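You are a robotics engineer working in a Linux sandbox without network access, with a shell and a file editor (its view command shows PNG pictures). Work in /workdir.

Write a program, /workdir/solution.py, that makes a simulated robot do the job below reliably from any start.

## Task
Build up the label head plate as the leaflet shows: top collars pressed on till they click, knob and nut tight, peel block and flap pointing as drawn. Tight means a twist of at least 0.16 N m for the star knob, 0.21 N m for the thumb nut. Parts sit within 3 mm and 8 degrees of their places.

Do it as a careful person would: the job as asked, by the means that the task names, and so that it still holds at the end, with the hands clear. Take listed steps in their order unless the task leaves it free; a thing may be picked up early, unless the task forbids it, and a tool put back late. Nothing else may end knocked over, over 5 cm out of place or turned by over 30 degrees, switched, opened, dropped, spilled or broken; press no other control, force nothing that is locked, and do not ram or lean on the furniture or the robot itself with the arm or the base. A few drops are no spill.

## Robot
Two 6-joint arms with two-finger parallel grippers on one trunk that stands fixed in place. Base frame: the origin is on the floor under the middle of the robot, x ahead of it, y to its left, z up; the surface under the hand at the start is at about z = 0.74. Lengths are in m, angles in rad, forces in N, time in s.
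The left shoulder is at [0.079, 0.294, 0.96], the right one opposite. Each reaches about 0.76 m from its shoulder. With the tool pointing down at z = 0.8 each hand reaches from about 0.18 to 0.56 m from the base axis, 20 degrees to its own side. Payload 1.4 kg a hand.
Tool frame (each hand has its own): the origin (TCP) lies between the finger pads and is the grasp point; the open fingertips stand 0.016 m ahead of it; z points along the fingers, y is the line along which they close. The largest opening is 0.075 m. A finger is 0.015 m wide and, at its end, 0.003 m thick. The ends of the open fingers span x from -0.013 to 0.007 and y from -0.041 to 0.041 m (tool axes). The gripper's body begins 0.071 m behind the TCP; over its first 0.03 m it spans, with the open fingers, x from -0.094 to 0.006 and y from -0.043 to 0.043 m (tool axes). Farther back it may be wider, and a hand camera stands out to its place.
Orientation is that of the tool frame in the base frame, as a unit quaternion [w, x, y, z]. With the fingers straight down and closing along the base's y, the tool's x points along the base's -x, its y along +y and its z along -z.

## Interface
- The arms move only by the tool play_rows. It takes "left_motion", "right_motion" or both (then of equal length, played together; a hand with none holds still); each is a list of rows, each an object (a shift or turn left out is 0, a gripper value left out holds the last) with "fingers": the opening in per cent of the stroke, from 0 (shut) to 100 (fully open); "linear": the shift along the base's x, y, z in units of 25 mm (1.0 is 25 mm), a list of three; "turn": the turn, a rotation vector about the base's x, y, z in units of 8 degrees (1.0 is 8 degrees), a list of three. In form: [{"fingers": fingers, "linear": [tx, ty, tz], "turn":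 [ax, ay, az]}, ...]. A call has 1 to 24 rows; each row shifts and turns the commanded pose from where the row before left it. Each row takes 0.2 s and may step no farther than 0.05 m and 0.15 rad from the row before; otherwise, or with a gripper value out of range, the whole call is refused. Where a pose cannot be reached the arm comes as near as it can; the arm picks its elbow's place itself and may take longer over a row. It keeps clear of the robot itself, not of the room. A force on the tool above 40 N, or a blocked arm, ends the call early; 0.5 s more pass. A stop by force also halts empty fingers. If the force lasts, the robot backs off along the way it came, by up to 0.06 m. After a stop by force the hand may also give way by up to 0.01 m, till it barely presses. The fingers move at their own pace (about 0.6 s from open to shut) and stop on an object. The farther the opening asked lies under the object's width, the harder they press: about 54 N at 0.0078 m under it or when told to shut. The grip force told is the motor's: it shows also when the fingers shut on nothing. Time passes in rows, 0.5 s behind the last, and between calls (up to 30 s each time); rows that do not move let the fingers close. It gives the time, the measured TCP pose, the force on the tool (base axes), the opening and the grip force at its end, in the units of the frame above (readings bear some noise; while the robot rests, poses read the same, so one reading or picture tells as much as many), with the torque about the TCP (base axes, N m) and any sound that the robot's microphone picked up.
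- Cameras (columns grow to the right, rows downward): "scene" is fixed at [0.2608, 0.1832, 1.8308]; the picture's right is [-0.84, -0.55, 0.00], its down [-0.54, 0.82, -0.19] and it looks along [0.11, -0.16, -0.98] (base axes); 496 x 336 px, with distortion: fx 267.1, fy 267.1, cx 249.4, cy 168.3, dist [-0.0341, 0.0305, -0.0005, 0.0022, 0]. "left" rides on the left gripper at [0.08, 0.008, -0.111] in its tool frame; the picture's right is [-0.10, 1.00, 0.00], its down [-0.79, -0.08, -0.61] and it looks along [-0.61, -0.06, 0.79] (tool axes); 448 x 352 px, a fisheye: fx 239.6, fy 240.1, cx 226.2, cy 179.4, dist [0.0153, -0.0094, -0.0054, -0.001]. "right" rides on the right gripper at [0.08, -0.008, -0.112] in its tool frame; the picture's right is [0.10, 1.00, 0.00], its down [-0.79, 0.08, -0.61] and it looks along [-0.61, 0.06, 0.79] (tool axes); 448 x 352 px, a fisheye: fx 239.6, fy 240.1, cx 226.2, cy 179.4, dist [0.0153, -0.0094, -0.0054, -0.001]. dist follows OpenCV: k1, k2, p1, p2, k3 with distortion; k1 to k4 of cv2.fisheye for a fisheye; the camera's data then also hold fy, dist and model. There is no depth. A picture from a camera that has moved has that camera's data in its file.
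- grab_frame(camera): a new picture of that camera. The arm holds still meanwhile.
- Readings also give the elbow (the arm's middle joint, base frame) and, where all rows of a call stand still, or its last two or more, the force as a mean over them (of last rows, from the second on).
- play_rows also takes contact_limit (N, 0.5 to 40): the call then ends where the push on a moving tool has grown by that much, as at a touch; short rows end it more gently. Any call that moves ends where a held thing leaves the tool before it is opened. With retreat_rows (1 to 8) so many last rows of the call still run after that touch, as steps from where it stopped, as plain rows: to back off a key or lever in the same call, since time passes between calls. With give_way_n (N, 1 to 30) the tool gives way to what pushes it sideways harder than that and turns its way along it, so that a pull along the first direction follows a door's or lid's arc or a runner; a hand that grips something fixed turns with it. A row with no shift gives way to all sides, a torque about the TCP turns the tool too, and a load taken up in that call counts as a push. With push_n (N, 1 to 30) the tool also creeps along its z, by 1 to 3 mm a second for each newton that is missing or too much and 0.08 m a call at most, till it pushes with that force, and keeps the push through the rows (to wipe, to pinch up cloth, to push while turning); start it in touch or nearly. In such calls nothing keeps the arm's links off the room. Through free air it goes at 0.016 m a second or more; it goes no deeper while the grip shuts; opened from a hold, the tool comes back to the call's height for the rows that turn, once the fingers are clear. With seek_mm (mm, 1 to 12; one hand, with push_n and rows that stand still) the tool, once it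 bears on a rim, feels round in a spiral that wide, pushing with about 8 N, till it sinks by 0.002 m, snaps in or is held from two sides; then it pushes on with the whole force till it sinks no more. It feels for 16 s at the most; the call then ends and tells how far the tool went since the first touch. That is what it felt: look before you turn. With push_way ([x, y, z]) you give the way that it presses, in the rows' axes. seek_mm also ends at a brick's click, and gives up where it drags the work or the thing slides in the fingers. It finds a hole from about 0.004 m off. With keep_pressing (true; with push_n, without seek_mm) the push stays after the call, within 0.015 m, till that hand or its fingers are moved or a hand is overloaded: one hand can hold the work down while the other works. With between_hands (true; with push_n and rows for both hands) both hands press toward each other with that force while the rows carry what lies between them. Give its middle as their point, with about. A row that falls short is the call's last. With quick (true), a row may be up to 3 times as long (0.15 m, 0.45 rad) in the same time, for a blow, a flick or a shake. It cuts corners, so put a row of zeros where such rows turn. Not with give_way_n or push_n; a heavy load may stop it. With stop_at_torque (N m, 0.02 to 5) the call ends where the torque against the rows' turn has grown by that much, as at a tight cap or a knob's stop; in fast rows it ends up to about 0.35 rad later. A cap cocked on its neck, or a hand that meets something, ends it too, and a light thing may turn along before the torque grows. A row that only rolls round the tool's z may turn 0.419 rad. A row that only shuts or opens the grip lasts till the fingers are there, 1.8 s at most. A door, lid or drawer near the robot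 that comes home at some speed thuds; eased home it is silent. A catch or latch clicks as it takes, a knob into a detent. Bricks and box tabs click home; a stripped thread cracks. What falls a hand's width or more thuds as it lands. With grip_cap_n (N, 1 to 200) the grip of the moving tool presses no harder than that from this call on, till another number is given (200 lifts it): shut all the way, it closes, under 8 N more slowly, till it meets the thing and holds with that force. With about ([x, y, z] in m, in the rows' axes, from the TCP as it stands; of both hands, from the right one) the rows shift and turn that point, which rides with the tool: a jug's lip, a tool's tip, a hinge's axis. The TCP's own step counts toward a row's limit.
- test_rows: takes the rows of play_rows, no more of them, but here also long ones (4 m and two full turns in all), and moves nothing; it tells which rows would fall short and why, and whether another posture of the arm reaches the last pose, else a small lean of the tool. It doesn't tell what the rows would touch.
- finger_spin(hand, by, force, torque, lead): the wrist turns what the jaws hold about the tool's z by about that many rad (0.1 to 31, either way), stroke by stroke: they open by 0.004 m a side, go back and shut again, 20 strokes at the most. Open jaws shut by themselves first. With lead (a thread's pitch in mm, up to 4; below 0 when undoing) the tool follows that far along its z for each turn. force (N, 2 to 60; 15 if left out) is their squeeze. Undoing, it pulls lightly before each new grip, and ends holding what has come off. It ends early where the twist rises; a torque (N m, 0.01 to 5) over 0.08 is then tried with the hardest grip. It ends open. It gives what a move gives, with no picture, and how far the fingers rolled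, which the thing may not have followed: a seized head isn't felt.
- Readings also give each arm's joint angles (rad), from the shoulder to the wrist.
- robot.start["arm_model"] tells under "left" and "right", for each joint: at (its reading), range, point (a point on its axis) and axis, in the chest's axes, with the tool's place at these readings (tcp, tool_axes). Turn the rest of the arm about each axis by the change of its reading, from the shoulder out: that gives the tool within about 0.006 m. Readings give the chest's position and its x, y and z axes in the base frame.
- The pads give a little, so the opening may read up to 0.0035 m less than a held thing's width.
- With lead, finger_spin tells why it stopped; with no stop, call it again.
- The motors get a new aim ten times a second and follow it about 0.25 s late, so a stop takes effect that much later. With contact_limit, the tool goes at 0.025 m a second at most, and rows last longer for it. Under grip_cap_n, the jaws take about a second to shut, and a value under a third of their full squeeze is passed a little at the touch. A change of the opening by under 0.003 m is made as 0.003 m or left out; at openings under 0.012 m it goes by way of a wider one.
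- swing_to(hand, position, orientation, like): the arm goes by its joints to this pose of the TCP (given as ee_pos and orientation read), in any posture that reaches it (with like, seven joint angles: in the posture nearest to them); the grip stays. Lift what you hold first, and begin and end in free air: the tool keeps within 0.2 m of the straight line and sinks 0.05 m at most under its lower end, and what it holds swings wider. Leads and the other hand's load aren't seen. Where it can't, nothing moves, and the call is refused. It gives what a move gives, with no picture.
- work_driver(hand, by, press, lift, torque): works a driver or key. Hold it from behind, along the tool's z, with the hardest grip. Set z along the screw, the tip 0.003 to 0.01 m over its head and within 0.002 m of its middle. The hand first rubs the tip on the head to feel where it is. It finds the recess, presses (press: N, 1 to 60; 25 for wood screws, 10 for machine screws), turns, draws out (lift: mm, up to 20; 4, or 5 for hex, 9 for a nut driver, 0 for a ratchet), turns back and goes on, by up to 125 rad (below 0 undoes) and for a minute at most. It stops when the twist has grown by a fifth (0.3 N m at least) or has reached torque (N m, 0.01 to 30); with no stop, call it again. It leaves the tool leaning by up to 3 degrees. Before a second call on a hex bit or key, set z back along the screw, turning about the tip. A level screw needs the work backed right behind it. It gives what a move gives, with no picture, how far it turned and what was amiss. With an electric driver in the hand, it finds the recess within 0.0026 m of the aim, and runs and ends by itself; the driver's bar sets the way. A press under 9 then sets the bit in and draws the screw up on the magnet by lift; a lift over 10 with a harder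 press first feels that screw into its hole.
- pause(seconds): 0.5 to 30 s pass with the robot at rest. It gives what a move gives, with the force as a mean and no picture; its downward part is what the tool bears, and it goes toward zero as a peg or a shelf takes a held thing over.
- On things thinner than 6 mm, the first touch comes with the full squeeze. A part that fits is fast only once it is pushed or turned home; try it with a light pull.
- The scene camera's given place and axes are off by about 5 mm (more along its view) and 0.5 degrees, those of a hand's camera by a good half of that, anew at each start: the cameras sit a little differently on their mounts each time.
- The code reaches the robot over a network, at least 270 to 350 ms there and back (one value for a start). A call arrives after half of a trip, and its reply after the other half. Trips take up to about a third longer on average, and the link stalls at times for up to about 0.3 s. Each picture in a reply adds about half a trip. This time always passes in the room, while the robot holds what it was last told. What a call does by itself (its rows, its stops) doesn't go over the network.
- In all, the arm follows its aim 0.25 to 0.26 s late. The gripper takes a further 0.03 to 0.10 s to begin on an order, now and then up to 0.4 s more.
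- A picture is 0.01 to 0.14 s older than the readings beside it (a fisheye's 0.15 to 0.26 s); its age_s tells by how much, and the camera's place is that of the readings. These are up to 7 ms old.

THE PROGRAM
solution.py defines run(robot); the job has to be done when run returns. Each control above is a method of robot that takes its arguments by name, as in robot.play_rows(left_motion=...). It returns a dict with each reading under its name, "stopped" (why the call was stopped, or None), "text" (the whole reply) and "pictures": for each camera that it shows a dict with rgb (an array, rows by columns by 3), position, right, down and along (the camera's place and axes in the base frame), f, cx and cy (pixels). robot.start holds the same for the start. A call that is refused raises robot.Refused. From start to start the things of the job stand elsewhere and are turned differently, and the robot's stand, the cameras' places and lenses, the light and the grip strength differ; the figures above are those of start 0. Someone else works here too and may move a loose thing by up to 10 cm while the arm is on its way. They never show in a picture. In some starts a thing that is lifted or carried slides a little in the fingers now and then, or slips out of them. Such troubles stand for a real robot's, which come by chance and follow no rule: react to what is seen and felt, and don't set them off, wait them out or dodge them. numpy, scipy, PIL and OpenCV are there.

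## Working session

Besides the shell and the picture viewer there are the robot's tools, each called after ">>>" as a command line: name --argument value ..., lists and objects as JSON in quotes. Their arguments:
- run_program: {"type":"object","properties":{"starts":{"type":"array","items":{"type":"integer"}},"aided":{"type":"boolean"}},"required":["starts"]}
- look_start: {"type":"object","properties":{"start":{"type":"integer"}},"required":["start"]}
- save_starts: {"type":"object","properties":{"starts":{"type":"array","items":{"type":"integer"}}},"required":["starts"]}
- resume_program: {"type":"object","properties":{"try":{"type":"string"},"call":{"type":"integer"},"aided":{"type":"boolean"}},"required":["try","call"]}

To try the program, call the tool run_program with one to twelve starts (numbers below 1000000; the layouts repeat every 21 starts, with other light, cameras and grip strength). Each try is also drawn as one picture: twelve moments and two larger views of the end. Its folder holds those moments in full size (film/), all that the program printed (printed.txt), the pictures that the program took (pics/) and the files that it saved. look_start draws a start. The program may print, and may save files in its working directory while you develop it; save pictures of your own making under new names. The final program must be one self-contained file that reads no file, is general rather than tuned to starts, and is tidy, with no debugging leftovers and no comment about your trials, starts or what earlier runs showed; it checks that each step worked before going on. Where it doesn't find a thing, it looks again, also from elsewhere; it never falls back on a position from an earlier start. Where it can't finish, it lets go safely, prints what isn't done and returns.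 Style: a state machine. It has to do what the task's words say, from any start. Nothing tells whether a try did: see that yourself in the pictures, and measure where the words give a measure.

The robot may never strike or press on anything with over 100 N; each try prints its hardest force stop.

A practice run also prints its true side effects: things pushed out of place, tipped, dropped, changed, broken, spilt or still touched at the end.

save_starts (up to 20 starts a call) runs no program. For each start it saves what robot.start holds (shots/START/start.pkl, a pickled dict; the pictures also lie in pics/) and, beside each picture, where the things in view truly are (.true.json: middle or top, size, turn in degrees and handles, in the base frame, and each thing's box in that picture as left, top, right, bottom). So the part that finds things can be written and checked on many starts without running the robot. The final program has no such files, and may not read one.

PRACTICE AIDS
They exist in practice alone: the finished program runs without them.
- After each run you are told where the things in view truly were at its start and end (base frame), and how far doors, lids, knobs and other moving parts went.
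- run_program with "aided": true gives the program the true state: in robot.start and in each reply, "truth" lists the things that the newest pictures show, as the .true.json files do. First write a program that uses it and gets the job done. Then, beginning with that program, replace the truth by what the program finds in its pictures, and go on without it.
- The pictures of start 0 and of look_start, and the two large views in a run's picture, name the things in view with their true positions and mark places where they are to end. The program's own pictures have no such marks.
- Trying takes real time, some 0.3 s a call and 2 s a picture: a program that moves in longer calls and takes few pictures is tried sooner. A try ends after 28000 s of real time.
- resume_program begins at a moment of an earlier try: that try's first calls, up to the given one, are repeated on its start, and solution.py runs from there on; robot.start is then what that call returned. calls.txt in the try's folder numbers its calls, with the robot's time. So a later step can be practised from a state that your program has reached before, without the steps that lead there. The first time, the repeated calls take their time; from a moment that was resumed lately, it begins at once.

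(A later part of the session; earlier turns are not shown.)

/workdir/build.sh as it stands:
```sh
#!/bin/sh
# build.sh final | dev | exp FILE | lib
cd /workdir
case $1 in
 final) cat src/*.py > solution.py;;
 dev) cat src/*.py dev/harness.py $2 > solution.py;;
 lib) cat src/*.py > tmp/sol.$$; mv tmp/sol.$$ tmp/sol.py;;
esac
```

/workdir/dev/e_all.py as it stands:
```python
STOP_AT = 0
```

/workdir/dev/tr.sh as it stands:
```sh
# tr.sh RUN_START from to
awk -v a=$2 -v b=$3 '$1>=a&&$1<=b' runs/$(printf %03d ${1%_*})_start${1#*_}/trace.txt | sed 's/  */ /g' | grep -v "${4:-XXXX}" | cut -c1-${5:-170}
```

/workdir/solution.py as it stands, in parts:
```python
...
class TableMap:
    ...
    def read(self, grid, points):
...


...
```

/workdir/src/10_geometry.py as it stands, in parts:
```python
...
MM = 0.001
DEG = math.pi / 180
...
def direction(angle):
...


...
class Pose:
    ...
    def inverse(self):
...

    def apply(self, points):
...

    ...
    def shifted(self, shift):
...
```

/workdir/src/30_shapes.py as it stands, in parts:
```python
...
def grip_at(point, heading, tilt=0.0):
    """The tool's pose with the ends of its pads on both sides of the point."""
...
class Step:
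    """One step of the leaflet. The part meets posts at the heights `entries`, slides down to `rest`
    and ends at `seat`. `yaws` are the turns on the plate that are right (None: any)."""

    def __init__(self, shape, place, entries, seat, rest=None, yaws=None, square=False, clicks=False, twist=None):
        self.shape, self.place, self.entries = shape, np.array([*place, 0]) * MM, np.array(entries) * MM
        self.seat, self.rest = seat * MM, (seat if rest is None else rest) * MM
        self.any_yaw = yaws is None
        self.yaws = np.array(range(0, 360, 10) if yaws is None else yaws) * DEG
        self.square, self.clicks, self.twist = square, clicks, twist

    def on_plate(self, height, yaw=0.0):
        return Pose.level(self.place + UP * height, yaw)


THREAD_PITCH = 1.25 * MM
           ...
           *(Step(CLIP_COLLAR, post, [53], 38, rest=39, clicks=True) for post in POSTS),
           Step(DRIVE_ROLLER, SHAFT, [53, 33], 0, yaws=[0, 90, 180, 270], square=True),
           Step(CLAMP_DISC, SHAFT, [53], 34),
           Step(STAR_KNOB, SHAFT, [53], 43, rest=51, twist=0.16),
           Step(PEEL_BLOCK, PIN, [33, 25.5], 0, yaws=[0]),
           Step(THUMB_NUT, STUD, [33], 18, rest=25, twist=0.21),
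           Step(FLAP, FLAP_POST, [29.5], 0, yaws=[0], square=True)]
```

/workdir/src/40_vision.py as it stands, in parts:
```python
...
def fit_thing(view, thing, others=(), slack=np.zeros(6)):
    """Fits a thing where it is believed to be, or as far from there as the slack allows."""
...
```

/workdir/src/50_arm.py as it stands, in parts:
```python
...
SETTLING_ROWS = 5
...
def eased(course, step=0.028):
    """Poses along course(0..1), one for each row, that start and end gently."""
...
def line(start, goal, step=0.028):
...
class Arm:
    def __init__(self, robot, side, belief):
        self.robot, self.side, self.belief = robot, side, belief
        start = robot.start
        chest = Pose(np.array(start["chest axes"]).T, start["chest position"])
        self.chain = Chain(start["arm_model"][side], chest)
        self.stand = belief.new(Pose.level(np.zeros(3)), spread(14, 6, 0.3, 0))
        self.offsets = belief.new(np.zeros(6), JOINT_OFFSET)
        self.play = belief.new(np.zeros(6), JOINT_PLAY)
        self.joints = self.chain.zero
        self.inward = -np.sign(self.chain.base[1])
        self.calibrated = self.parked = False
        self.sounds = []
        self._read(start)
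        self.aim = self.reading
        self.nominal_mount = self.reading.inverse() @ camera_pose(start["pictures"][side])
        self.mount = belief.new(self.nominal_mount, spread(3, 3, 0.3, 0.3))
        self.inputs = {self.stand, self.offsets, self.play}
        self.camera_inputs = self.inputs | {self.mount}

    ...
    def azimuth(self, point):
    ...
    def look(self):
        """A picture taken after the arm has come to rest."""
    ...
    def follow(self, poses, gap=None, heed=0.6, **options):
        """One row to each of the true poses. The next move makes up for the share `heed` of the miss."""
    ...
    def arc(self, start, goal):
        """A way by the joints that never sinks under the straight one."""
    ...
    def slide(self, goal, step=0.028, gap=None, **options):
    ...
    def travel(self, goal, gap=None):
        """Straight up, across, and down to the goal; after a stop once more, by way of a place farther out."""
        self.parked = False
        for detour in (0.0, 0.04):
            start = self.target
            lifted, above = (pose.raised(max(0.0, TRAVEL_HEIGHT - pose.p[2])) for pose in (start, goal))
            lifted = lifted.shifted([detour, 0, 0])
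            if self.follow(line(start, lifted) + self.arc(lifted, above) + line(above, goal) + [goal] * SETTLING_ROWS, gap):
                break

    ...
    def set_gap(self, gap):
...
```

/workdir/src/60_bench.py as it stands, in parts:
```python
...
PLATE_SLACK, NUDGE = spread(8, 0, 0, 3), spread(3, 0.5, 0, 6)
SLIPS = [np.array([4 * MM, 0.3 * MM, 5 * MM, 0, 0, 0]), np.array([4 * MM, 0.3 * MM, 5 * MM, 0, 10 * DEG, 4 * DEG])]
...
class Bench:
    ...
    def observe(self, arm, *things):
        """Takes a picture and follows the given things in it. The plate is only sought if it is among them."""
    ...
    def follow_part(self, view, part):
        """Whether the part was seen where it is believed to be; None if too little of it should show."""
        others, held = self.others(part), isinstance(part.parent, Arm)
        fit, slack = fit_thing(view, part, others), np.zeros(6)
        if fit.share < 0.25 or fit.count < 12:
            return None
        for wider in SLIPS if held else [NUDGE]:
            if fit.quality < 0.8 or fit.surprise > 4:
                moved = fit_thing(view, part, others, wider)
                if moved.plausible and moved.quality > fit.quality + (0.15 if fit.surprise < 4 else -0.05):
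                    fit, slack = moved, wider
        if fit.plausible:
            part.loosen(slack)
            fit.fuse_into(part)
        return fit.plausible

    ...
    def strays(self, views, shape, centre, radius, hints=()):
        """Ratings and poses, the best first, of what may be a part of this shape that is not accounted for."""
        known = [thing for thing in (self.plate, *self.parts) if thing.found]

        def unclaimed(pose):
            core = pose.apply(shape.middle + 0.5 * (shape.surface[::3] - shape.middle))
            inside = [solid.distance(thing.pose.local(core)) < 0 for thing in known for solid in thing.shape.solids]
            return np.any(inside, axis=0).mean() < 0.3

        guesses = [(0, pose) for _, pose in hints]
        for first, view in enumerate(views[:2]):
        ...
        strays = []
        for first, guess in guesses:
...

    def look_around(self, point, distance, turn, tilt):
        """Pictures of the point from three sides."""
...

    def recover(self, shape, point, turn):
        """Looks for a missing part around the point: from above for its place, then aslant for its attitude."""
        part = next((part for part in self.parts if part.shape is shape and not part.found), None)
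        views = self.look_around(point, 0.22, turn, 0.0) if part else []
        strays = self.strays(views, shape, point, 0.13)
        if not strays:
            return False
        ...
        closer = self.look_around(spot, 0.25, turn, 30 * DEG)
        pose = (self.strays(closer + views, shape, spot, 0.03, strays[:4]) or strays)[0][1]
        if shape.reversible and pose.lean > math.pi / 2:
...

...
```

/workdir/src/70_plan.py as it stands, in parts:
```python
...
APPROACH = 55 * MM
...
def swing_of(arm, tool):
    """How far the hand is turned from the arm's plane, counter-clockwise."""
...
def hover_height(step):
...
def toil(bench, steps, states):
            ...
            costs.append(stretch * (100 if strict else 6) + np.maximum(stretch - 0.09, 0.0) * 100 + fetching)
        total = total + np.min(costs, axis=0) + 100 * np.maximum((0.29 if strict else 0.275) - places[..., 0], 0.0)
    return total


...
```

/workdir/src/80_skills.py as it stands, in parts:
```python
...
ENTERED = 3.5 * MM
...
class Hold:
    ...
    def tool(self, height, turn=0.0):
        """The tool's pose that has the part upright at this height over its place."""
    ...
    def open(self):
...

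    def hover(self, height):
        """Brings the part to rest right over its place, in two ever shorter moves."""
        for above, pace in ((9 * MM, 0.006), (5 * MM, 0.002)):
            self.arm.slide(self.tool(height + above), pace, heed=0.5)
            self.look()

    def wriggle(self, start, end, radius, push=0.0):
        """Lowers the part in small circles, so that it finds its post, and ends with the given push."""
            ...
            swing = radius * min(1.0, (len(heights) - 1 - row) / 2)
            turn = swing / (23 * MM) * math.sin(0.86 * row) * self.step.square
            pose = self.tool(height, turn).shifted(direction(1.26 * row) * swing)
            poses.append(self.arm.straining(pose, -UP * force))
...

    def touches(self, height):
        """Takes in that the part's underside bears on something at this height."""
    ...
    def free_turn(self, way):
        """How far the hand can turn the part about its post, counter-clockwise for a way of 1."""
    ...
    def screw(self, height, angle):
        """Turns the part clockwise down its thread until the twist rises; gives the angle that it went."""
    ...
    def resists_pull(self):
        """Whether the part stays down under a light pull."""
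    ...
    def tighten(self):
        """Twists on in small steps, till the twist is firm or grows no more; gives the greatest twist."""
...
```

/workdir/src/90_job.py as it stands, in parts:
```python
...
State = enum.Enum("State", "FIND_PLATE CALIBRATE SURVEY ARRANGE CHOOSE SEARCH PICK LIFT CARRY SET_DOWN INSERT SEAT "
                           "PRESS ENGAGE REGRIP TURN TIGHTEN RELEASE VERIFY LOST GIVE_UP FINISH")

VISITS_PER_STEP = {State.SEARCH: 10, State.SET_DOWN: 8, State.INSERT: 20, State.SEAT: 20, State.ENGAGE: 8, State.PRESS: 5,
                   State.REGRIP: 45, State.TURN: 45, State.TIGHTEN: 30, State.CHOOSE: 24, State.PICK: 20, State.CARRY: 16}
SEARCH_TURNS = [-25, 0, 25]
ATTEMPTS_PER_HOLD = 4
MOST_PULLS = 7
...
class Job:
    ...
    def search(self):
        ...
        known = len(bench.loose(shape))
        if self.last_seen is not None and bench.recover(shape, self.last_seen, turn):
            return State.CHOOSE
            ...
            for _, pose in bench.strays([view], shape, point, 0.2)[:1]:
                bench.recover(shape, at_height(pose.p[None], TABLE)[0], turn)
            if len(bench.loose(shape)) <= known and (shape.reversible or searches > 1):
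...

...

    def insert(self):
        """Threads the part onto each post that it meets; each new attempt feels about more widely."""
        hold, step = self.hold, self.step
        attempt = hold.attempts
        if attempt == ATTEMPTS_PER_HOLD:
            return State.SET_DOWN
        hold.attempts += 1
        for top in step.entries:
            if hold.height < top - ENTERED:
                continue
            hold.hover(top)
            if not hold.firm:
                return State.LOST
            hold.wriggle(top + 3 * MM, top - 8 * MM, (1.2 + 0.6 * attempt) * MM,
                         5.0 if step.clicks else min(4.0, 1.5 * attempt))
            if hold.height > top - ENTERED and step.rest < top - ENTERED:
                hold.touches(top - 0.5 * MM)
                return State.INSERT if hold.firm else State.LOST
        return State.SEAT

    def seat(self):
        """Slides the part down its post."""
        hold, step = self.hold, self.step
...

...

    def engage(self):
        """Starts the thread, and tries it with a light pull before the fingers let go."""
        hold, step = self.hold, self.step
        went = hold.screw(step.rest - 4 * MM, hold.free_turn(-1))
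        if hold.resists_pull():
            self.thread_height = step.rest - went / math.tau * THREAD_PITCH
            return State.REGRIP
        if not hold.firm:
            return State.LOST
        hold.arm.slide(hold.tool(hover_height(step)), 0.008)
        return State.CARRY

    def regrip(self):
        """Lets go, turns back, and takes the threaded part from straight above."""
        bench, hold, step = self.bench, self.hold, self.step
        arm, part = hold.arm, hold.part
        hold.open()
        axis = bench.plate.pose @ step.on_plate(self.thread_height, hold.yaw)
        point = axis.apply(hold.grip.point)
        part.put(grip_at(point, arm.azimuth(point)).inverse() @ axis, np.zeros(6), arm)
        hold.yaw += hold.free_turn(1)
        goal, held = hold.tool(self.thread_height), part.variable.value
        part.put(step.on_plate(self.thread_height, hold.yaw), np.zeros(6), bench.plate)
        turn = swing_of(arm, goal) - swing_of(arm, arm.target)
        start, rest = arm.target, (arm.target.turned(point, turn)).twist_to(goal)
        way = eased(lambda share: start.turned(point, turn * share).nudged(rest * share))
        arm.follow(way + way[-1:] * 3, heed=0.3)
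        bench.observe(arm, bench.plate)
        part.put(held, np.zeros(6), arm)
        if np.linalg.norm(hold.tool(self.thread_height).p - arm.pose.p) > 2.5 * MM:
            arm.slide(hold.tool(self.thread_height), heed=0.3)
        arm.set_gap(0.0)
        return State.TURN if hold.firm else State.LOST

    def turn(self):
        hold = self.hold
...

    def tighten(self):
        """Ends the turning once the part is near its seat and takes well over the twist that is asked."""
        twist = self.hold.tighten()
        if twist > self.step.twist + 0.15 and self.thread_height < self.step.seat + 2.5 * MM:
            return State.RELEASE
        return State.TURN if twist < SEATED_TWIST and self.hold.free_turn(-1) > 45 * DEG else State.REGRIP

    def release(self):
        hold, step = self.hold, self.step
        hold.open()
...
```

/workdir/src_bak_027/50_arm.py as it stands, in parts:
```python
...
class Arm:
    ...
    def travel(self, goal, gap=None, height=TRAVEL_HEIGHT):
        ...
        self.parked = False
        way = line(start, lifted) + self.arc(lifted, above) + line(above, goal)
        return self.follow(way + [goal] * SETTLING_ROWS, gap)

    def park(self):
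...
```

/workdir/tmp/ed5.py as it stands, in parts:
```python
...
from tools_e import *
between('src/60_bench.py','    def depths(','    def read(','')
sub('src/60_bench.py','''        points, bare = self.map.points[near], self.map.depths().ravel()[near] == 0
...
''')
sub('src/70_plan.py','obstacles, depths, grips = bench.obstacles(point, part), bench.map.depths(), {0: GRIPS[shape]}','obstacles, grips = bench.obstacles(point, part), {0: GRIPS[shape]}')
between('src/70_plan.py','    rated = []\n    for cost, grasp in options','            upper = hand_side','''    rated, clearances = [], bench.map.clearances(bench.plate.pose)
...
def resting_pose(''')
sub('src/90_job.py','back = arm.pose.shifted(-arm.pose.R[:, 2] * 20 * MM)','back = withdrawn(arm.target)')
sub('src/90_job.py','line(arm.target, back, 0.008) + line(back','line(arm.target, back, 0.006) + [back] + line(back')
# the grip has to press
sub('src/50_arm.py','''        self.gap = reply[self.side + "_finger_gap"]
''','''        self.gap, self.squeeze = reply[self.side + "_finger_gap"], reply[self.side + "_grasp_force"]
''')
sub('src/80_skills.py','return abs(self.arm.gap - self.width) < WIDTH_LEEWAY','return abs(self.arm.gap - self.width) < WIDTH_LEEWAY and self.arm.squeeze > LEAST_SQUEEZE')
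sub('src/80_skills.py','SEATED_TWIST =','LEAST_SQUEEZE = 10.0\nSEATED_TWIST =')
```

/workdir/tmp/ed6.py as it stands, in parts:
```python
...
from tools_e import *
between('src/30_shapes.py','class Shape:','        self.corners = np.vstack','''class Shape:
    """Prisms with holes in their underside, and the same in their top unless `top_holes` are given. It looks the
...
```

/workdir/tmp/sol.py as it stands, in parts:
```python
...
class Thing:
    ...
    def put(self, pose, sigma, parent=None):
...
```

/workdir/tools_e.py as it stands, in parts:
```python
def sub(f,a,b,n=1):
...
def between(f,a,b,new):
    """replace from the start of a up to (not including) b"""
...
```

```bash
cd /workdir; cat tools_e.py; python - <<'E'
from tools_e import *
sub('src/60_bench.py','''        for wider in SLIPS if held else [NUDGE]:
            if fit.quality < 0.8 or fit.surprise > 4:
                moved = fit_thing(view, part, others, wider)
                if moved.plausible and moved.quality > fit.quality + (0.15 if fit.surprise < 4 else -0.05):
''','''        for wider in SLIPS if held else [NUDGE]:
            if fit.quality < 0.8 or fit.surprise > 4:
                moved = fit_thing(view, part, others, wider)
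                margin = -0.05 if fit.surprise > 4 else 0.25 if held and not slack.any() else 0.15
                if moved.plausible and moved.quality > fit.quality + margin:
''')
sub('src/60_bench.py','''    def recover(self, shape, point, turn):
        """Looks for a missing part around the point: from above for its place, then aslant for its attitude."""
        part = next((part for part in self.parts if part.shape is shape and not part.found), None)
        views = self.look_around(point, 0.22, turn, 0.0) if part else []
        strays = self.strays(views, shape, point, 0.13)
''','''    def recover(self, step, point, turn):
        """Looks for the step's part around the point: from above for its place, then aslant for its attitude."""
        shape = step.shape
        part = next((part for part in self.parts if part.shape is shape and not part.found), None)
        views = self.look_around(point, 0.22, turn, 0.0) if part else []
        on_post = [self.plate.pose @ step.on_plate(height, yaw) for yaw in step.yaws[step.yaws <= shape.period]
                   for height in np.arange(step.seat, step.entries[0], 7 * MM)]
        strays = views and self.strays(views, shape, point, 0.13, on_post)
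''')
sub('src/60_bench.py','''spot, 0.03, strays[:4]) or''','''spot, 0.03, [pose for _, pose in strays[:4]]) or''')
sub('src/60_bench.py','''guesses = [(0, pose) for _, pose in hints]''','''guesses = [(0, pose) for pose in hints]''')
sub('src/90_job.py','bench.recover(shape, self.last_seen, turn)','bench.recover(self.step, self.last_seen, turn)')
sub('src/90_job.py','bench.recover(shape, at_height','bench.recover(self.step, at_height')
sub('src/70_plan.py','(0.29 if strict else 0.275)','(0.3 if strict else 0.28)')
# travel
sub('src/50_arm.py','''        self.aim = self.reading
        return not reply["stopped"] and "out of reach" not in reply["text"]''','''        self.aim, self.dropped = self.reading, "left the tool" in (reply["stopped"] or "")
        return not reply["stopped"] and "out of reach" not in reply["text"]''')
sub('src/50_arm.py','self.calibrated = self.parked = False','self.calibrated = self.parked = self.dropped = False')
sub('src/50_arm.py','''            if self.follow(line(start, lifted) + self.arc(lifted, above) + line(above, goal) + [goal] * SETTLING_ROWS, gap):
                break''','''            way = line(start, lifted) + self.arc(lifted, above) + line(above, goal)
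            if self.follow(way + [goal] * SETTLING_ROWS, gap) or self.dropped:
                break''')
# insertion
sub('src/30_shapes.py','''    and ends at `seat`. `yaws` are the turns on the plate that are right (None: any)."""''','''    and ends at `seat`. `yaws` are the turns on the plate that are right (None: any). While it feels for
    a post, it rocks by `rocking` degrees for each millimetre that it circles."""''')
sub('src/30_shapes.py','square=False, clicks','rocking=0.0, clicks')
sub('src/30_shapes.py','self.square, self.clicks, self.twist = square, clicks, twist','self.rocking, self.clicks, self.twist = rocking * DEG / MM, clicks, twist')
sub('src/30_shapes.py','yaws=[0, 90, 180, 270], square=True','yaws=[0, 90, 180, 270], rocking=2.5')
sub('src/30_shapes.py','0, yaws=[0], square=True','0, yaws=[0], rocking=2.5')
sub('src/30_shapes.py','[33, 25.5], 0, yaws=[0])','[33, 25.5], 0, yaws=[0], rocking=0.8)')
sub('src/80_skills.py','''    def hover(self, height):
        """Brings the part to rest right over its place, in two ever shorter moves."""
        for above, pace in ((9 * MM, 0.006), (5 * MM, 0.002)):
            self.arm.slide(self.tool(height + above), pace, heed=0.5)
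            self.look()

    def wriggle(self, start, end, radius, push=0.0):''','''    def hover(self, height, aside):
        """Brings the part to rest over its place, in two ever shorter moves."""
        for above, pace in ((9 * MM, 0.006), (5 * MM, 0.002)):
            self.arm.slide(self.tool(height + above).shifted(aside), pace, heed=0.5)
            self.look()

    def wriggle(self, start, end, radius, push, aside=0.0):''')
sub('src/80_skills.py','''            turn = swing / (23 * MM) * math.sin(0.86 * row) * self.step.square
            pose = self.tool(height, turn).shifted(direction(1.26 * row) * swing)''','''            turn = swing * self.step.rocking * math.sin(0.86 * row)
            pose = self.tool(height, turn).shifted(aside + direction(1.26 * row) * swing)''')
between('src/90_job.py','    def insert(self):','    def seat(self):','''    def insert(self):
        """Threads the part onto each post that it meets; each new attempt feels about on another side."""
        hold, step = self.hold, self.step
        if hold.attempts == len(FEELS):
            return State.SET_DOWN
        offset, radius, push = FEELS[hold.attempts]
        aside = direction(2.4 * self.visits[State.INSERT]) * offset * MM
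        hold.attempts += 1
        for ceiling, top in zip([math.inf, *step.entries], step.entries):
            if hold.height < top - ENTERED:
                continue
            if ceiling > top + 15 * MM:
                hold.hover(top, aside)
            if not hold.firm:
                return State.LOST
            hold.wriggle(top + 3 * MM, top - 8 * MM, radius * MM, 5.0 if step.clicks else push, aside)
            if hold.height > top - ENTERED and step.rest < top - ENTERED:
                hold.touches(top - 0.5 * MM)
                return State.INSERT if hold.firm else State.LOST
        return State.SEAT

''')
sub('src/90_job.py','ATTEMPTS_PER_HOLD = 4','# Attempts with one hold: how far aside they aim (mm), how wide they circle (mm), how hard they push (N).\nFEELS = [(0, 1.2, 0), (0, 1.8, 1.5), (1.6, 1.8, 1.5), (1.8, 2.0, 1.5), (2.0, 2.2, 2), (2.5, 2.4, 2), (2.5, 3, 3)]')
sub('src/90_job.py','State.INSERT: 20','State.INSERT: 40')
between('src/90_job.py','    def engage(self):','    def turn(self):','''    def engage(self):
        """Starts the thread, and tries it with a light pull before the fingers let go."""
        hold, step = self.hold, self.step
        height = hold.height if hold.height < step.rest - 3 * MM else step.rest
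        went = hold.screw(height - 4 * MM, hold.free_turn(-1))
        if hold.resists_pull():
            self.thread_height = max(step.seat, height - went / math.tau * THREAD_PITCH)
            return State.REGRIP
        if not hold.firm:
            return State.LOST
        hold.arm.slide(hold.tool(hover_height(step)), 0.008)
        return State.CARRY

    def regrip(self):
        """Lets go, stands the hand upright, turns it back, and takes the threaded part again."""
        bench, hold, arm, height = self.bench, self.hold, self.hold.arm, self.thread_height
        hold.open()
        axis = bench.plate.pose @ self.step.on_plate(height, hold.yaw)
        point = axis.apply(hold.grip.point)
        hold.part.put(grip_at(point, arm.azimuth(point)).inverse() @ axis, np.zeros(6), arm)
        first, last = swing_of(arm, arm.target), hold.free_turn(1)
        way = line(arm.target, hold.tool(height, first))
        way += eased(lambda share: hold.tool(height, first + (last - first) * share))
        if arm.follow(way + way[-1:] * 3, heed=0.3):
            hold.yaw += last
        else:
            arm.travel(hold.tool(height + APPROACH))
            arm.slide(hold.tool(height), 0.008)
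        bench.observe(arm, bench.plate)
        if np.linalg.norm(hold.tool(height).p - arm.pose.p) > 2.5 * MM:
            arm.slide(hold.tool(height), heed=0.3)
        arm.set_gap(0.0)
        return State.TURN if hold.firm else State.LOST

''')
sub('src/90_job.py','''        """Ends the turning once the part is near its seat and takes well over the twist that is asked."""
        twist = self.hold.tighten()
        if twist > self.step.twist + 0.15 and self.thread_height < self.step.seat + 2.5 * MM:
            return State.RELEASE
''','''        """Ends the turning once the part is near its seat and takes well over the twist that is asked.
        Such a twist higher up may be friction in the wrist, or else the part is lower than reckoned."""
        twist = self.hold.tighten()
        if twist > self.step.twist + 0.15:
            if self.thread_height < self.step.seat + 2.5 * MM:
                return State.RELEASE
            self.thread_height -= 0.5 * MM
''')
E
cat dev/e_rec.py
```

```text
def sub(f,a,b,n=1):
    f='/workdir/'+f; s=open(f).read(); assert a in s,(f,a); open(f,'w').write(s.replace(a,b,n))
def between(f,a,b,new):
    """replace from the start of a up to (not including) b"""
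    f='/workdir/'+f; s=open(f).read(); i=s.index(a); j=len(s) if b is None else s.index(b,i+len(a)); open(f,'w').write(s[:i]+new+s[j:])
ORDER = [3, 6, 11, 13, 14, 12, 9, 0, 10]
def main(r):
    job = Job(r); b = job.bench; st = State.FIND_PLATE
    while st is not State.CHOOSE: job.visits[st] += 1; st = getattr(job, st.name.lower())()
    rng = np.random.default_rng(int(abs(b.plate.pose.p[0]) * 1e5))
    def things(): return r.grab_frame(camera='scene')['truth']
    def until_carry(st):
        while st not in (State.CARRY, State.SEAT, State.GIVE_UP):
            job.visits[st] += 1
            if job.visits[st] > (5 if st is State.SEARCH else 8): return False
            st = getattr(job, st.name.lower())()
        return st is not State.GIVE_UP
    def nearest(p): return min((x for x in things() if SHN.get(x['name']) is job.step.shape), key=lambda x: np.linalg.norm(x['centre'] - p), default=None)
    for k in ORDER:
        job.steps = [LEAFLET[k]]; job.hold = job.last_seen = None; job.visits.clear(); job.shunned = []
        if not until_carry(State.CHOOSE): continue
        h = job.hold; arm = h.arm; home = job.grasp.origin
        goal = b.plate.pose.apply(job.step.place); start = arm.pose
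        for _ in range(80):
            p = start.p + (goal - start.p) * rng.uniform(0.15, 0.95); p[2] = TRAVEL_HEIGHT - 0.01
            t = Pose(start.R, p).turned(p, arm.azimuth(p) - arm.azimuth(start.p))
            t = t.nudged(np.r_[0, 0, 0, direction(rng.uniform(0, 6.3)) * rng.uniform(35, 60) * DEG])
            if arm.reaches(t) and arm.radius(p) < 0.5: break
        else: t = start.raised(TRAVEL_HEIGHT - start.p[2])
        arm.travel(t); at = arm.pose.p
        arm.set_gap(STROKE); r.pause(seconds=1.0); x = nearest(at); t0 = r.t; job.visits.clear()
        say('DROP', job.step.shape.name, 'from', at * 1e3, 'to', x and np.array(x['centre']) * 1e3, 'tilt', x and x['tilt'], 'on plate', x and bool(b.on_plate(np.array(x['centre']))))
        ok = until_carry(State.LOST); x = nearest(job.hold.arm.pose.p) if ok else None
        say('RESULT', job.step.shape.name, ok, x and x['tilt'], 'time', round(r.t - t0), 'setdowns', job.visits[State.SET_DOWN], 'searches', job.visits[State.SEARCH])
        if job.hold:
            keep_ = resting_pose; globals()['resting_pose'] = lambda *a: None; job.grasp.origin = home
            if job.hold.tool_for(home) and job.hold.arm.reaches(job.hold.tool_for(home).raised(APPROACH)): job.set_down(); globals()['resting_pose'] = keep_
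            else: globals()['resting_pose'] = keep_; job.set_down()
    job.steps = []; job.finish()
```

```bash
cd /workdir; ./build.sh dev dev/e_all.py; python -c "import ast;ast.parse(open('solution.py').read())"; grep -n "square" src/*.py | head; cat dev/sum.py
```

```text
src/20_belief.py:36:        self.covariance[variable.slot, variable.slot] += np.diag(np.square(sigma))
src/20_belief.py:119:        self.belief.fuse(lambda: self.variable.value, {self.variable}, pose, np.diag(1 / np.square(sigma)))
src/30_shapes.py:199:    """A level grip across the widest prism of a tipped part, turned from square by `skew` degrees."""
src/40_vision.py:7:FIT_FLOOR = np.diag(np.square(spread(0.15, 0.3, 0.05, 0.05)))
src/40_vision.py:8:VIEW_DOUBT = np.diag(np.square(spread(0.8, 0.8, 1, 1)))
src/40_vision.py:191:    return axes @ np.diag(np.square(sigma)) @ axes.T
src/40_vision.py:249:        """The middles of those squares around the centre in which the shape's colour shows."""
src/40_vision.py:258:        """The likeliest poses, with their scores, in the squares with these middles; upright ones by default."""
src/40_vision.py:338:    covariance = np.diag(np.square(spread(3, 3, 0.1 if level else 9, 6))) + np.outer(depth, depth)
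# sum.py RUN... : one line per step: states visited
import sys,re,glob
for pat in sys.argv[1:]:
  for d in sorted(glob.glob('runs/%03d_start%s'%(int(pat.split('_')[0]),pat.split('_')[1] if '_' in pat else '*'))):
    out=[];cur=[];name=None
    for l in open(d+'/trace.txt'):
        m=re.match(r'\s*(\d+)\s+(\d+) ([A-Z_]+) ([a-z -]*?) ?(\d+)',l)
        if 'STOPPED' in l: cur.append('!%s:%s'%(l.split()[0],'left' if 'left the tool' in l else l.split('STOPPED')[1].strip()[:60]))
        elif 'heard' in l and 'snap' not in l: cur.append('(%s)'%l.split('heard')[1].strip())
        elif 'sits False' in l: cur.append('nosit')
        elif m:
            s=m.group(3)
            if s=='CHOOSE' and m.group(5)=='1' or s=='FINISH': out.append((name,cur)); cur=[]; name=m.group(4)[:5]+'@'+m.group(1)
            cur.append(s)
    out.append((name,cur)); res=[]
    for name,cur in out:
        c={}
        for s in cur: c[s]=c.get(s,0)+1
        odd=['%s%s'%(s.lower(),n if n>1 else '') for s,n in c.items() if (n>1 and s not in('CHOOSE','REGRIP')) or s not in 'FINISH CHOOSE PICK CARRY INSERT SEAT PRESS ENGAGE REGRIP TURN TIGHTEN RELEASE VERIFY CALIBRATE SURVEY'.split()]
        if odd: res.append('%s[%s]'%(name or '',' '.join(odd)))
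    print(d[5:],' '.join(res))
```

>>> run_program --starts '[23,24,26,39]' --aided true

```text
start 23: the program ran to its end; ended at 1763 s after 766 calls; force stops 0; side effects: none; picture: runs/034_start23/film.png
truly, at the start (base frame, m): label head plate middle [0.424, -0.135, 0.774], turned -139.0 degrees; flat collar middle [0.456, 0.263, 0.75], turned -107.0 degrees; guide roller middle [0.522, 0.243, 0.757], turned -107.0 degrees; flat collar middle [0.438, 0.199, 0.75], turned -107.0 degrees; guide roller middle [0.503, 0.18, 0.757], turned -107.0 degrees; flat collar middle [0.419, 0.136, 0.75], turned -107.0 degrees; guide roller middle [0.484, 0.117, 0.757], turned -107.0 degrees; drive roller middle [0.453, -0.375, 0.761], turned -114.0 degrees; clamp disc middle [0.427, -0.436, 0.748], turned -114.0 degrees; peel block middle [0.501, -0.435, 0.753], turned -114.0 degrees; wipe-down flap middle [0.565, -0.453, 0.757], turned -114.0 degrees; clip-on collar middle [0.587, 0.224, 0.753], turned -17.0 degrees; clip-on collar middle [0.568, 0.161, 0.753], turned -17.0 degrees; clip-on collar middle [0.549, 0.097, 0.753], turned -17.0 degrees; star knob middle [0.402, -0.492, 0.753], turned -24.0 degrees; thumb nut middle [0.521, -0.549, 0.752], turned -24.0 degrees
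truly, at the end (base frame, m): label head plate middle [0.348, -0.074, 0.774], turned -102.0 degrees; flat collar middle [0.324, 0.011, 0.761], turned -148.0 degrees; guide roller middle [0.398, -0.062, 0.78], turned -147.0 degrees; flat collar middle [0.418, 0.031, 0.761], turned -148.0 degrees; guide roller middle [0.418, 0.032, 0.78], turned -112.0 degrees; flat collar middle [0.398, -0.062, 0.761], turned -96.0 degrees; drive roller middle [0.37, -0.173, 0.772], turned -101.0 degrees; clamp disc middle [0.37, -0.172, 0.793], turned -75.0 degrees; peel block middle [0.299, -0.095, 0.764], turned -102.0 degrees; wipe-down flap middle [0.277, -0.197, 0.768], turned -102.0 degrees; clip-on collar middle [0.324, 0.011, 0.803], turned -61.0 degrees; clip-on collar middle [0.418, 0.032, 0.803], turned -38.0 degrees; clip-on collar middle [0.398, -0.062, 0.803], turned -68.0 degrees; star knob middle [0.37, -0.173, 0.808], turned 61.0 degrees; thumb nut middle [0.295, -0.113, 0.781], turned 72.0 degrees; drive parts tray middle [0.489, -0.458, 0.746], turned -114.0 degrees
calls 767 pics 319 t 1762.5 real 1759

start 24: the program ran to its end; ended at 2016 s after 861 calls; force stops 0; side effects: none; picture: runs/034_start24/film.png
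truly, at the start (base frame, m): label head plate middle [0.388, -0.161, 0.774], turned -6.0 degrees; flat collar middle [0.457, 0.153, 0.75], turned -80.0 degrees; guide roller middle [0.524, 0.165, 0.757], turned -80.0 degrees; flat collar middle [0.468, 0.088, 0.75], turned -80.0 degrees; guide roller middle [0.535, 0.1, 0.757], turned -80.0 degrees; flat collar middle [0.479, 0.023, 0.75], turned -80.0 degrees; guide roller middle [0.546, 0.035, 0.757], turned -80.0 degrees; drive roller middle [0.309, -0.345, 0.761], turned -90.0 degrees; clamp disc middle [0.308, -0.411, 0.748], turned -90.0 degrees; peel block middle [0.377, -0.381, 0.753], turned -90.0 degrees; wipe-down flap middle [0.443, -0.373, 0.757], turned -90.0 degrees; clip-on collar middle [0.591, 0.176, 0.753], turned 10.0 degrees; clip-on collar middle [0.602, 0.111, 0.753], turned 10.0 degrees; clip-on collar middle [0.613, 0.046, 0.753], turned 10.0 degrees; star knob middle [0.308, -0.473, 0.753], turned 0.0 degrees; thumb nut middle [0.44, -0.478, 0.752], turned 0.0 degrees
truly, at the end (base frame, m): label head plate middle [0.365, -0.07, 0.774], turned -69.0 degrees; flat collar middle [0.365, 0.056, 0.761], turned -88.0 degrees; flat collar middle [0.298, -0.013, 0.761], turned -106.0 degrees; guide roller middle [0.297, -0.013, 0.78], turned -144.0 degrees; flat collar middle [0.4, -0.033, 0.761], turned -107.0 degrees; guide roller middle [0.399, -0.033, 0.78], turned -97.0 degrees; drive roller middle [0.437, -0.141, 0.772], turned -69.0 degrees; peel block middle [0.336, -0.116, 0.764], turned -69.0 degrees; wipe-down flap middle [0.374, -0.212, 0.768], turned -68.0 degrees; clip-on collar middle [0.4, -0.033, 0.803], turned -63.0 degrees; clip-on collar middle [0.365, 0.056, 0.803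], turned -27.0 degrees; clip-on collar middle [0.297, -0.013, 0.803], turned -28.0 degrees; star knob middle [0.438, -0.141, 0.808], turned 112.0 degrees; thumb nut middle [0.342, -0.133, 0.781], turned 74.0 degrees; drive parts tray middle [0.375, -0.408, 0.746], turned -90.0 degrees
calls 862 pics 374 t 2016.0 real 1937

start 26: the program ran to its end; ended at 1831 s after 798 calls; force stops 0; side effects: none; picture: runs/034_start26/film.png
truly, at the start (base frame, m): label head plate middle [0.52, -0.035, 0.774], turned -82.0 degrees; flat collar middle [0.472, 0.381, 0.75], turned -118.0 degrees; guide roller middle [0.532, 0.349, 0.757], turned -118.0 degrees; flat collar middle [0.441, 0.322, 0.75], turned -118.0 degrees; guide roller middle [0.501, 0.291, 0.757], turned -118.0 degrees; flat collar middle [0.41, 0.264, 0.75], turned -118.0 degrees; guide roller middle [0.47, 0.232, 0.757], turned -118.0 degrees; drive roller middle [0.437, -0.291, 0.761], turned -83.0 degrees; clamp disc middle [0.444, -0.357, 0.748], turned -83.0 degrees; peel block middle [0.509, -0.319, 0.753], turned -83.0 degrees; wipe-down flap middle [0.573, -0.302, 0.757], turned -83.0 degrees; clip-on collar middle [0.592, 0.317, 0.753], turned -28.0 degrees; clip-on collar middle [0.561, 0.259, 0.753], turned -28.0 degrees; clip-on collar middle [0.53, 0.2, 0.753], turned -28.0 degrees; star knob middle [0.452, -0.419, 0.753], turned 7.0 degrees; thumb nut middle [0.583, -0.407, 0.752], turned 7.0 degrees
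truly, at the end (base frame, m): label head plate middle [0.356, 0.006, 0.774], turned -91.0 degrees; flat collar middle [0.403, 0.124, 0.761], turned -160.0 degrees; guide roller middle [0.402, 0.027, 0.78], turned -163.0 degrees; flat collar middle [0.315, 0.085, 0.761], turned -158.0 degrees; flat collar middle [0.402, 0.028, 0.761], turned -77.0 degrees; guide roller middle [0.403, 0.124, 0.78], turned -134.0 degrees; drive roller middle [0.397, -0.086, 0.772], turned -90.0 degrees; peel block middle [0.312, -0.025, 0.764], turned -91.0 degrees; wipe-down flap middle [0.31, -0.128, 0.768], turned -90.0 degrees; clip-on collar middle [0.402, 0.028, 0.803], turned -68.0 degrees; clip-on collar middle [0.315, 0.085, 0.803], turned -60.0 degrees; clip-on collar middle [0.403, 0.124, 0.803], turned -89.0 degrees; star knob middle [0.397, -0.086, 0.808], turned 111.0 degrees; thumb nut middle [0.311, -0.043, 0.781], turned 87.0 degrees; drive parts tray middle [0.51, -0.345, 0.746], turned -83.0 degrees
calls 799 pics 337 t 1831.1 real 1804

start 39: the program ran to its end; ended at 2161 s after 979 calls; force stops 0; side effects: none; picture: runs/034_start39/film.png
truly, at the start (base frame, m): label head plate middle [0.456, -0.154, 0.774], turned -163.0 degrees; flat collar middle [0.441, 0.25, 0.75], turned -115.0 degrees; guide roller middle [0.503, 0.221, 0.757], turned -115.0 degrees; flat collar middle [0.414, 0.19, 0.75], turned -115.0 degrees; guide roller middle [0.476, 0.161, 0.757], turned -115.0 degrees; flat collar middle [0.386, 0.13, 0.75], turned -115.0 degrees; guide roller middle [0.448, 0.101, 0.757], turned -115.0 degrees; drive roller middle [0.465, -0.384, 0.761], turned -111.0 degrees; clamp disc middle [0.442, -0.445, 0.748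], turned -111.0 degrees; peel block middle [0.516, -0.441, 0.753], turned -111.0 degrees; wipe-down flap middle [0.581, -0.456, 0.757], turned -111.0 degrees; clip-on collar middle [0.565, 0.193, 0.753], turned -25.0 degrees; clip-on collar middle [0.538, 0.133, 0.753], turned -25.0 degrees; clip-on collar middle [0.51, 0.073, 0.753], turned -25.0 degrees; star knob middle [0.419, -0.503, 0.753], turned -21.0 degrees; thumb nut middle [0.541, -0.554, 0.752], turned -21.0 degrees
truly, at the end (base frame, m): label head plate middle [0.35, -0.094, 0.774], turned -105.0 degrees; flat collar middle [0.329, -0.008, 0.761], turned -158.0 degrees; guide roller middle [0.4, -0.085, 0.78], turned -152.0 degrees; flat collar middle [0.424, 0.008, 0.761], turned -139.0 degrees; guide roller middle [0.424, 0.008, 0.78], turned -136.0 degrees; flat collar middle [0.4, -0.085, 0.761], turned -139.0 degrees; drive roller middle [0.367, -0.194, 0.772], turned -103.0 degrees; peel block middle [0.3, -0.114, 0.764], turned -105.0 degrees; wipe-down flap middle [0.273, -0.214, 0.768], turned -104.0 degrees; clip-on collar middle [0.329, -0.008, 0.803], turned -58.0 degrees; clip-on collar middle [0.424, 0.008, 0.803], turned -42.0 degrees; clip-on collar middle [0.4, -0.085, 0.803], turned -19.0 degrees; star knob middle [0.367, -0.194, 0.808], turned 74.0 degrees; thumb nut middle [0.295, -0.132, 0.781], turned 76.0 degrees; drive parts tray middle [0.504, -0.465, 0.746], turned -111.0 degrees
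 744 1566 LOST peel block 1 
calls 980 pics 436 t 2161.3 real 2008
```

```bash
cd /workdir; python dev/sum.py 34; sh dev/tr.sh 34_39 700 860 "xxx" 200
```

```text
034_start23 [find_plate2 calibrate2 arrange2] flat @135[lift] flat @160[lift] flat @185[lift] guide@208[lift] guide@233[lift] guide@257[lift] clip-@282[lift] clip-@306[lift] clip-@333[lift] drive@362[lift] clamp@396[lift] star @421[pick2 lift turn12] peel @554[lift insert2] thumb@593[lift insert2 turn12] flap@733[lift]
034_start24 [find_plate4 calibrate2 arrange4 !125:stopped in row 13 (left hand): the arm was blocked; the comm !128:stopped in row 23 (left hand): the arm was blocked; the comm !152:stopped in row 9 (left hand): the arm was blocked; the comma] flat @198[pick2 lift] flat @225[lift] flat @252[pick2 lift] guide@281[lift] guide@306[lift] guide@333[lift] clip-@362[lift] clip-@395[lift] clip-@430[lift] drive@465[lift] clamp@498[lift] star @523[lift turn12] peel @656[lift] thumb@685[lift insert2 turn12] flap@831[lift]
034_start26 [find_plate2 calibrate2 arrange2] flat @144[lift] flat @175[lift] flat @200[lift] guide@228[lift] guide@254[lift] guide@279[lift] clip-@307[lift] clip-@337[lift] clip-@369[lift] drive@401[lift] clamp@433[lift] star @459[lift turn12] peel @595[lift] thumb@626[lift turn12] flap@765[lift]
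034_start39 [find_plate8 calibrate2 arrange8] flat @253[lift] flat @277[lift] flat @301[lift] guide@333[lift] guide@360[lift] guide@388[lift] clip-@412[lift] clip-@441[lift] clip-@471[lift] drive@503[lift] clamp@539[lift] star @568[lift turn12] peel @705[pick2 lift insert3 !744:left lost search] thumb@780[lift insert2 turn12] flap@930[pick2 lift2 carry2 set_down]
 700 1489 tighten 0.61 at[ 1.1 0.1 45.7] lean0.7 yaw3.5 gap35.7 F[-1.8 -0.9 -0.2] M0.61
 700 1489 RELEASE star knob 1 
 703 1494 VERIFY star knob 1 
 705 1494 see r plate T n126(152) q1.00 s1.3 err[ 3. -7. -0.1] yaw0.6 lean0/0
 705 1494 sits True n86 q0.66 s1.1 c0.5 share 1.00 z-0.0 err[ 3.9 -7.5 -0.5] yaw0.1 lean0/0
 705 1494 CHOOSE peel block 1 
 705 1494 PICK peel block 1 right tilt0 swing86 [ 534.7 -414.5 744. ]
 708 1501 see r plate T n65(77) q0.98 s1.5 err[ 2.8 -7. -0.1] yaw0.6 lean0/0
 708 1501 stock peck thut flap
 711 1507 see r plate T n39(63) q1.00 s0.8 err[ 2.8 -7. -0.1] yaw0.6 lean0/0 | peel T n157 q0.58 s3.8 c0.8/n157 q0.71 s0.9 c0.8 err[ 4.5 -7.3 0.1] yaw1.0 lean0/0
 714 1510 see r plate F n17(50) q1.00 s0.2 err[ 2.8 -7. -0.1] yaw0.6 lean0/0 | peel T n157 q0.62 s2.7 c1.1/n157 q0.63 s1.1 c1.1 err[ 4.6 -7.3 0.1] yaw0.8 lean0/0
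 715 1513 close True gap23.8 [-0. -0. 8.3]
 715 1513 LIFT peel block 1 
 718 1516 see r plate T n50(72) q1.00 s1.2 err[ 2.9 -7. -0.1] yaw0.6 lean0/0 | peel T n117 q0.75 s1.9 c0.7/n117 q0.78 s0.6 c0.7 err[ 4.5 -7.2 1.8] yaw0.6 lean2/2
 718 1516 CARRY peel block 1 
 722 1524 see r plate T n52(68) q1.00 s0.2 err[ 2.9 -7. -0.1] yaw0.6 lean0/0 | peel T n116 q0.76 s1.8 c1.1/n115 q0.76 s1.2 c1.1 err[ 2.5 -6.2 0.2] yaw0.5 lean0/1
 722 1524 INSERT peel block 1 
 725 1529 see r plate T n42(56) q1.00 s0.5 err[ 2.9 -7. -0.1] yaw0.6 lean0/0 | peel T n116 q0.72 s1.1 c1.1/n116 q0.70 s0.7 c1.1 err[ 2.7 -6.4 0.4] yaw0.6 lean0/1
 728 1532 see r plate T n42(54) q1.00 s0.3 err[ 2.9 -7. -0.1] yaw0.6 lean0/0 | peel T n116 q0.68 s0.8 c1.1/n116 q0.67 s0.8 c1.0 err[ 2.2 -6.4 0.5] yaw0.6 lean0/0
 728 1532 hover at[ 1. 0.3 39.6] lean0.3 yaw0.0 gap23.8 F[-0.2 -0.5 -1.8] M0.02
 729 1539 wriggle at[ 0.6 0.9 32.2] lean0.7 yaw-0.0 gap23.8 F[-0.4 -0.9 2.3] M-0.03
 729 1539 touches at[ 0.6 0.9 32.3] lean0.7 yaw-0.0 gap23.8 F[-0.4 -0.9 2.3] M-0.03
 729 1539 INSERT peel block 2 
 732 1542 see r plate T n39(50) q1.00 s0.9 err[ 2.8 -7. -0.1] yaw0.6 lean0/0 | peel T n117 q0.74 s0.8 c1.0/n117 q0.73 s0.7 c1.1 err[ 2.7 -7. 0.2] yaw0.5 lean1/1
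 735 1545 see r plate T n41(53) q1.00 s1.2 err[ 2.8 -7. -0.1] yaw0.6 lean0/0 | peel T n117 q0.61 s0.6 c1.0/n118 q0.72 s1.0 c1.1 err[ 2.8 -7.3 0.1] yaw0.5 lean0/0
 735 1545 hover at[ 3. 0.5 38.1] lean0.3 yaw-0.1 gap23.8 F[ 0.1 1.1 -3.5] M-0.02
 737 1553 wriggle at[-0. 0.7 32.6] lean0.4 yaw0.2 gap23.8 F[-1.6 -0.7 1.7] M0.03
 737 1553 touches at[-0. 0.7 32.6] lean0.4 yaw0.2 gap23.8 F[-1.6 -0.7 1.7] M0.03
 737 1553 INSERT peel block 3 
 740 1556 see r plate T n40(53) q1.00 s0.5 err[ 2.8 -7. -0.1] yaw0.6 lean0/0 | peel T n117 q0.70 s0.7 c1.0/n118 q0.69 s0.9 c1.1 err[ 2.4 -6.1 0.3] yaw0.7 lean0/0
 743 1560 see r plate T n39(52) q1.00 s0.3 err[ 2.8 -7. -0.1] yaw0.6 lean0/0 | peel T n117 q0.73 s0.7 c1.1/n118 q0.74 s0.9 c1.1 err[ 2.6 -6.9 0.2] yaw0.7 lean0/0
 743 1560 hover at[ 0.5 0.6 38.2] lean0.1 yaw0.1 gap23.8 F[ 0.3 -0.9 -3.5] M-0.01
 744 1566 STOPPED stopped in row 19 (right hand): the held thing left the tool; the commanded pose is now the measured one
 744 1566 wriggle at[-2. 0.6 29.3] lean0.4 yaw0.4 gap0.0 F[-0.3 -0.7 0. ] M0.04
 744 1566 LOST peel block 1 
 745 1568 SEARCH peel block 1 
 748 1572 see r plate T n94(106) q0.99 s1.2 err[ 2.8 -7. -0.1] yaw0.6 lean0/0
 751 1578 see r plate T n81(114) q1.00 s0.6 err[ 2.8 -7. -0.1] yaw0.6 lean0/0
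 755 1588 see r plate T n125(132) q1.00 s1.5 err[ 2.9 -7. -0.1] yaw0.6 lean0/0
 755 1588 strays 3 1.00[ 303.5 -120.7 764.1] l0 1.00[ 303.6 -120.7 764.1] l0
 758 1615 see r plate T n100(112) q1.00 s1.1 err[ 2.9 -7. -0.1] yaw0.6 lean0/0
 761 1622 see r plate T n99(124) q0.99 s2.3 err[ 2.8 -7. -0.1] yaw0.6 lean0/0
 765 1631 see r plate T n126(132) q1.00 s1.7 err[ 2.8 -6.9 -0.1] yaw0.6 lean0/0
 765 1631 strays 6 0.99[ 303.9 -121. 764.4] l0 0.99[ 303.9 -121. 764.4] l0
 765 1631 cpu 40
 765 1631 CHOOSE peel block 2 
 765 1631 PICK peel block 2 right tilt0 swing37 [312.6 -86.4 755. ]
 769 1659 see r plate T n54(72) q1.00 s0.6 err[ 2.8 -6.9 -0.1] yaw0.6 lean0/0
 769 1659 stock peck thut flap
 772 1665 see r plate T n36(49) q1.00 s0.2 err[ 2.8 -6.9 -0.1] yaw0.6 lean0/0 | peel T n112 q0.80 s0.8 c0.9 err[ 3.5 -6.8 -0.1] yaw-0.1 lean0/0
 775 1668 see r plate T n32(41) q1.00 s0.3 err[ 2.8 -6.9 -0.1] yaw0.6 lean0/0 | peel T n112 q0.87 s0.5 c1.2 err[ 3.5 -6.8 -0.1] yaw-0.1 lean0/0
 776 1671 close True gap23.8 [-0.4 0. 8.7]
 776 1671 SEAT peel block 1 
 776 1671 RELEASE peel block 1 
 778 1676 VERIFY peel block 1 
 780 1676 see r plate T n64(83) q1.00 s0.7 err[ 2.8 -6.9 -0.1] yaw0.6 lean0/0
 780 1676 sits True n110 q0.96 s0.9 c0.2 share 0.70 z0.3 err[ 2. -7.2 -0. ] yaw0.7 lean0/0
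 780 1676 CHOOSE thumb nut 1 
 780 1676 PICK thumb nut 1 right tilt22 swing-0 [ 546.8 -561.5 744. ]
 784 1686 see r plate N n0 q0.00 s0.0 err[ 2.8 -6.9 -0.1] yaw0.6 lean0/0
 784 1686 stock thut flap
 787 1691 see r plate N n0 q0.00 s0.0 err[ 2.8 -6.9 -0.1] yaw0.6 lean0/0 | thumb T n67 q0.89 s1.1 c0.3 err[ 5.4 -9.2 0. ] yaw0.0 lean0/0
 790 1694 see r plate N n0 q0.00 s0.0 err[ 2.8 -6.9 -0.1] yaw0.6 lean0/0 | thumb T n72 q0.88 s1.1 c0.3 err[ 5.4 -8.9 0. ] yaw0.0 lean0/0
 791 1697 close True gap26.5 [-1.5 -0. 9.3]
 791 1697 LIFT thumb nut 1 
 794 1700 see r plate N n0 q0.00 s0.0 err[ 2.8 -6.9 -0.1] yaw0.6 lean0/0 | thumb T n52 q0.88 s0.6 c0.4 err[ 5.9 -8.5 0.3] yaw0.0 lean1/2
 794 1700 CARRY thumb nut 1 
 798 1710 see r plate T n38(79) q1.00 s1.3 err[ 2.8 -6.9 -0.1] yaw0.6 lean0/0 | thumb T n52 q0.79 s0.7 c0.8/n52 q0.79 s0.5 c0.9 err[ 3.2 -6.4 -0.7] yaw0.0 lean0/1
 798 1710 INSERT thumb nut 1 
 801 1714 see r plate T n53(71) q1.00 s1.2 err[ 2.8 -6.9 -0.1] yaw0.6 lean0/0 | thumb T n52 q0.89 s0.7 c1.1 err[ 3.3 -5.7 -0.2] yaw-0.0 lean0/1
 804 1718 see r plate T n51(69) q1.00 s0.7 err[ 2.8 -6.9 -0.1] yaw0.6 lean0/0 | thumb T n52 q0.86 s0.4 c1.0 err[ 2.4 -6. 0.5] yaw0.0 lean0/1
 804 1718 hover at[ 2.4 1.2 38.5] lean0.3 yaw-0.0 gap26.5 F[ 0.7 -1.8 0.1] M0.03
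 805 1725 wriggle at[-0.3 -1.2 32.4] lean0.1 yaw-0.2 gap26.5 F[-0.5 -1.3 6.3] M-0.02
 805 1725 touches at[-0.3 -1.2 32.5] lean0.1 yaw-0.2 gap26.5 F[-0.5 -1.3 6.3] M-0.02
 805 1725 INSERT thumb nut 2 
 808 1728 see r plate T n48(65) q1.00 s0.9 err[ 2.8 -6.9 -0.1] yaw0.6 lean0/0 | thumb T n52 q0.91 s0.3 c1.2 err[ 3.1 -6.4 0.5] yaw0.0 lean1/2
 811 1731 see r plate T n47(65) q1.00 s1.4 err[ 2.8 -6.9 -0.1] yaw0.6 lean0/0 | thumb T n52 q0.82 s0.3 c1.1 err[ 2.5 -6.6 0.3] yaw0.0 lean1/2
 811 1731 hover at[ 1.8 -1.9 37.2] lean0.7 yaw0.1 gap26.5 F[-0.3 0.3 -1.1] M0.00
 813 1739 wriggle at[-2.1 -0.3 25.5] lean0.6 yaw0.3 gap26.5 F[-2.4 -1.2 -0.8] M0.04
 813 1739 SEAT thumb nut 1 
 813 1739 ENGAGE thumb nut 1 
 814 1744 screw 0.86 at[-2.1 0.5 25.3] lean0.2 yaw0.3 gap26.5 F[-1.5 -1.6 2.6] M0.04
 816 1750 resists_pull 1.0 at[-1.2 -0.4 25.5] lean0.5 yaw0.3 gap26.5 F[ 0.1 -0.3 -2. ] M0.01
 816 1750 REGRIP thumb nut 1 
 821 1758 see r plate T n70(99) q1.00 s1.2 err[ 3.8 -6.9 -0.1] yaw0.6 lean0/0
 823 1763 TURN thumb nut 1 
 825 1773 screw 3.12 at[-0.7 -2.6 25.7] lean1.0 yaw0.2 gap26.5 F[0.2 1. 0.9] M0.06
 825 1773 REGRIP thumb nut 2 
 830 1785 see r plate T n70(100) q1.00 s1.1 err[ 3.8 -6.9 -0.1] yaw0.6 lean0/0
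 832 1789 TURN thumb nut 2 
 834 1799 screw 3.12 at[-0.4 -2.7 24.8] lean0.6 yaw-0.2 gap26.5 F[-0.3 0.3 0.1] M0.09
 834 1799 REGRIP thumb nut 3 
 839 1810 see r plate T n68(98) q1.00 s0.8 err[ 3.8 -6.9 -0.1] yaw0.6 lean0/0
 840 1813 TURN thumb nut 3 
 842 1824 screw 3.12 at[ 0. -2.1 23.8] lean0.6 yaw0.3 gap26.5 F[0.7 0. 0. ] M0.05
 842 1824 REGRIP thumb nut 4 
 847 1836 see r plate T n68(99) q1.00 s0.8 err[ 3.8 -6.9 -0.1] yaw0.6 lean0/0
 848 1838 TURN thumb nut 4 
 850 1849 screw 3.12 at[-0.2 -2.3 23.3] lean0.6 yaw0.3 gap26.5 F[1. 1.3 0.2] M0.04
 850 1849 REGRIP thumb nut 5 
 855 1860 see r plate T n69(98) q0.99 s0.9 err[ 3.8 -6.9 -0.1] yaw0.6 lean0/0
 856 1863 TURN thumb nut 5 
 858 1874 screw 3.12 at[-0.4 -2. 22.7] lean0.6 yaw0.3 gap26.5 F[1.9 0.4 0.7] M0.08
 858 1874 REGRIP thumb nut 6 
```

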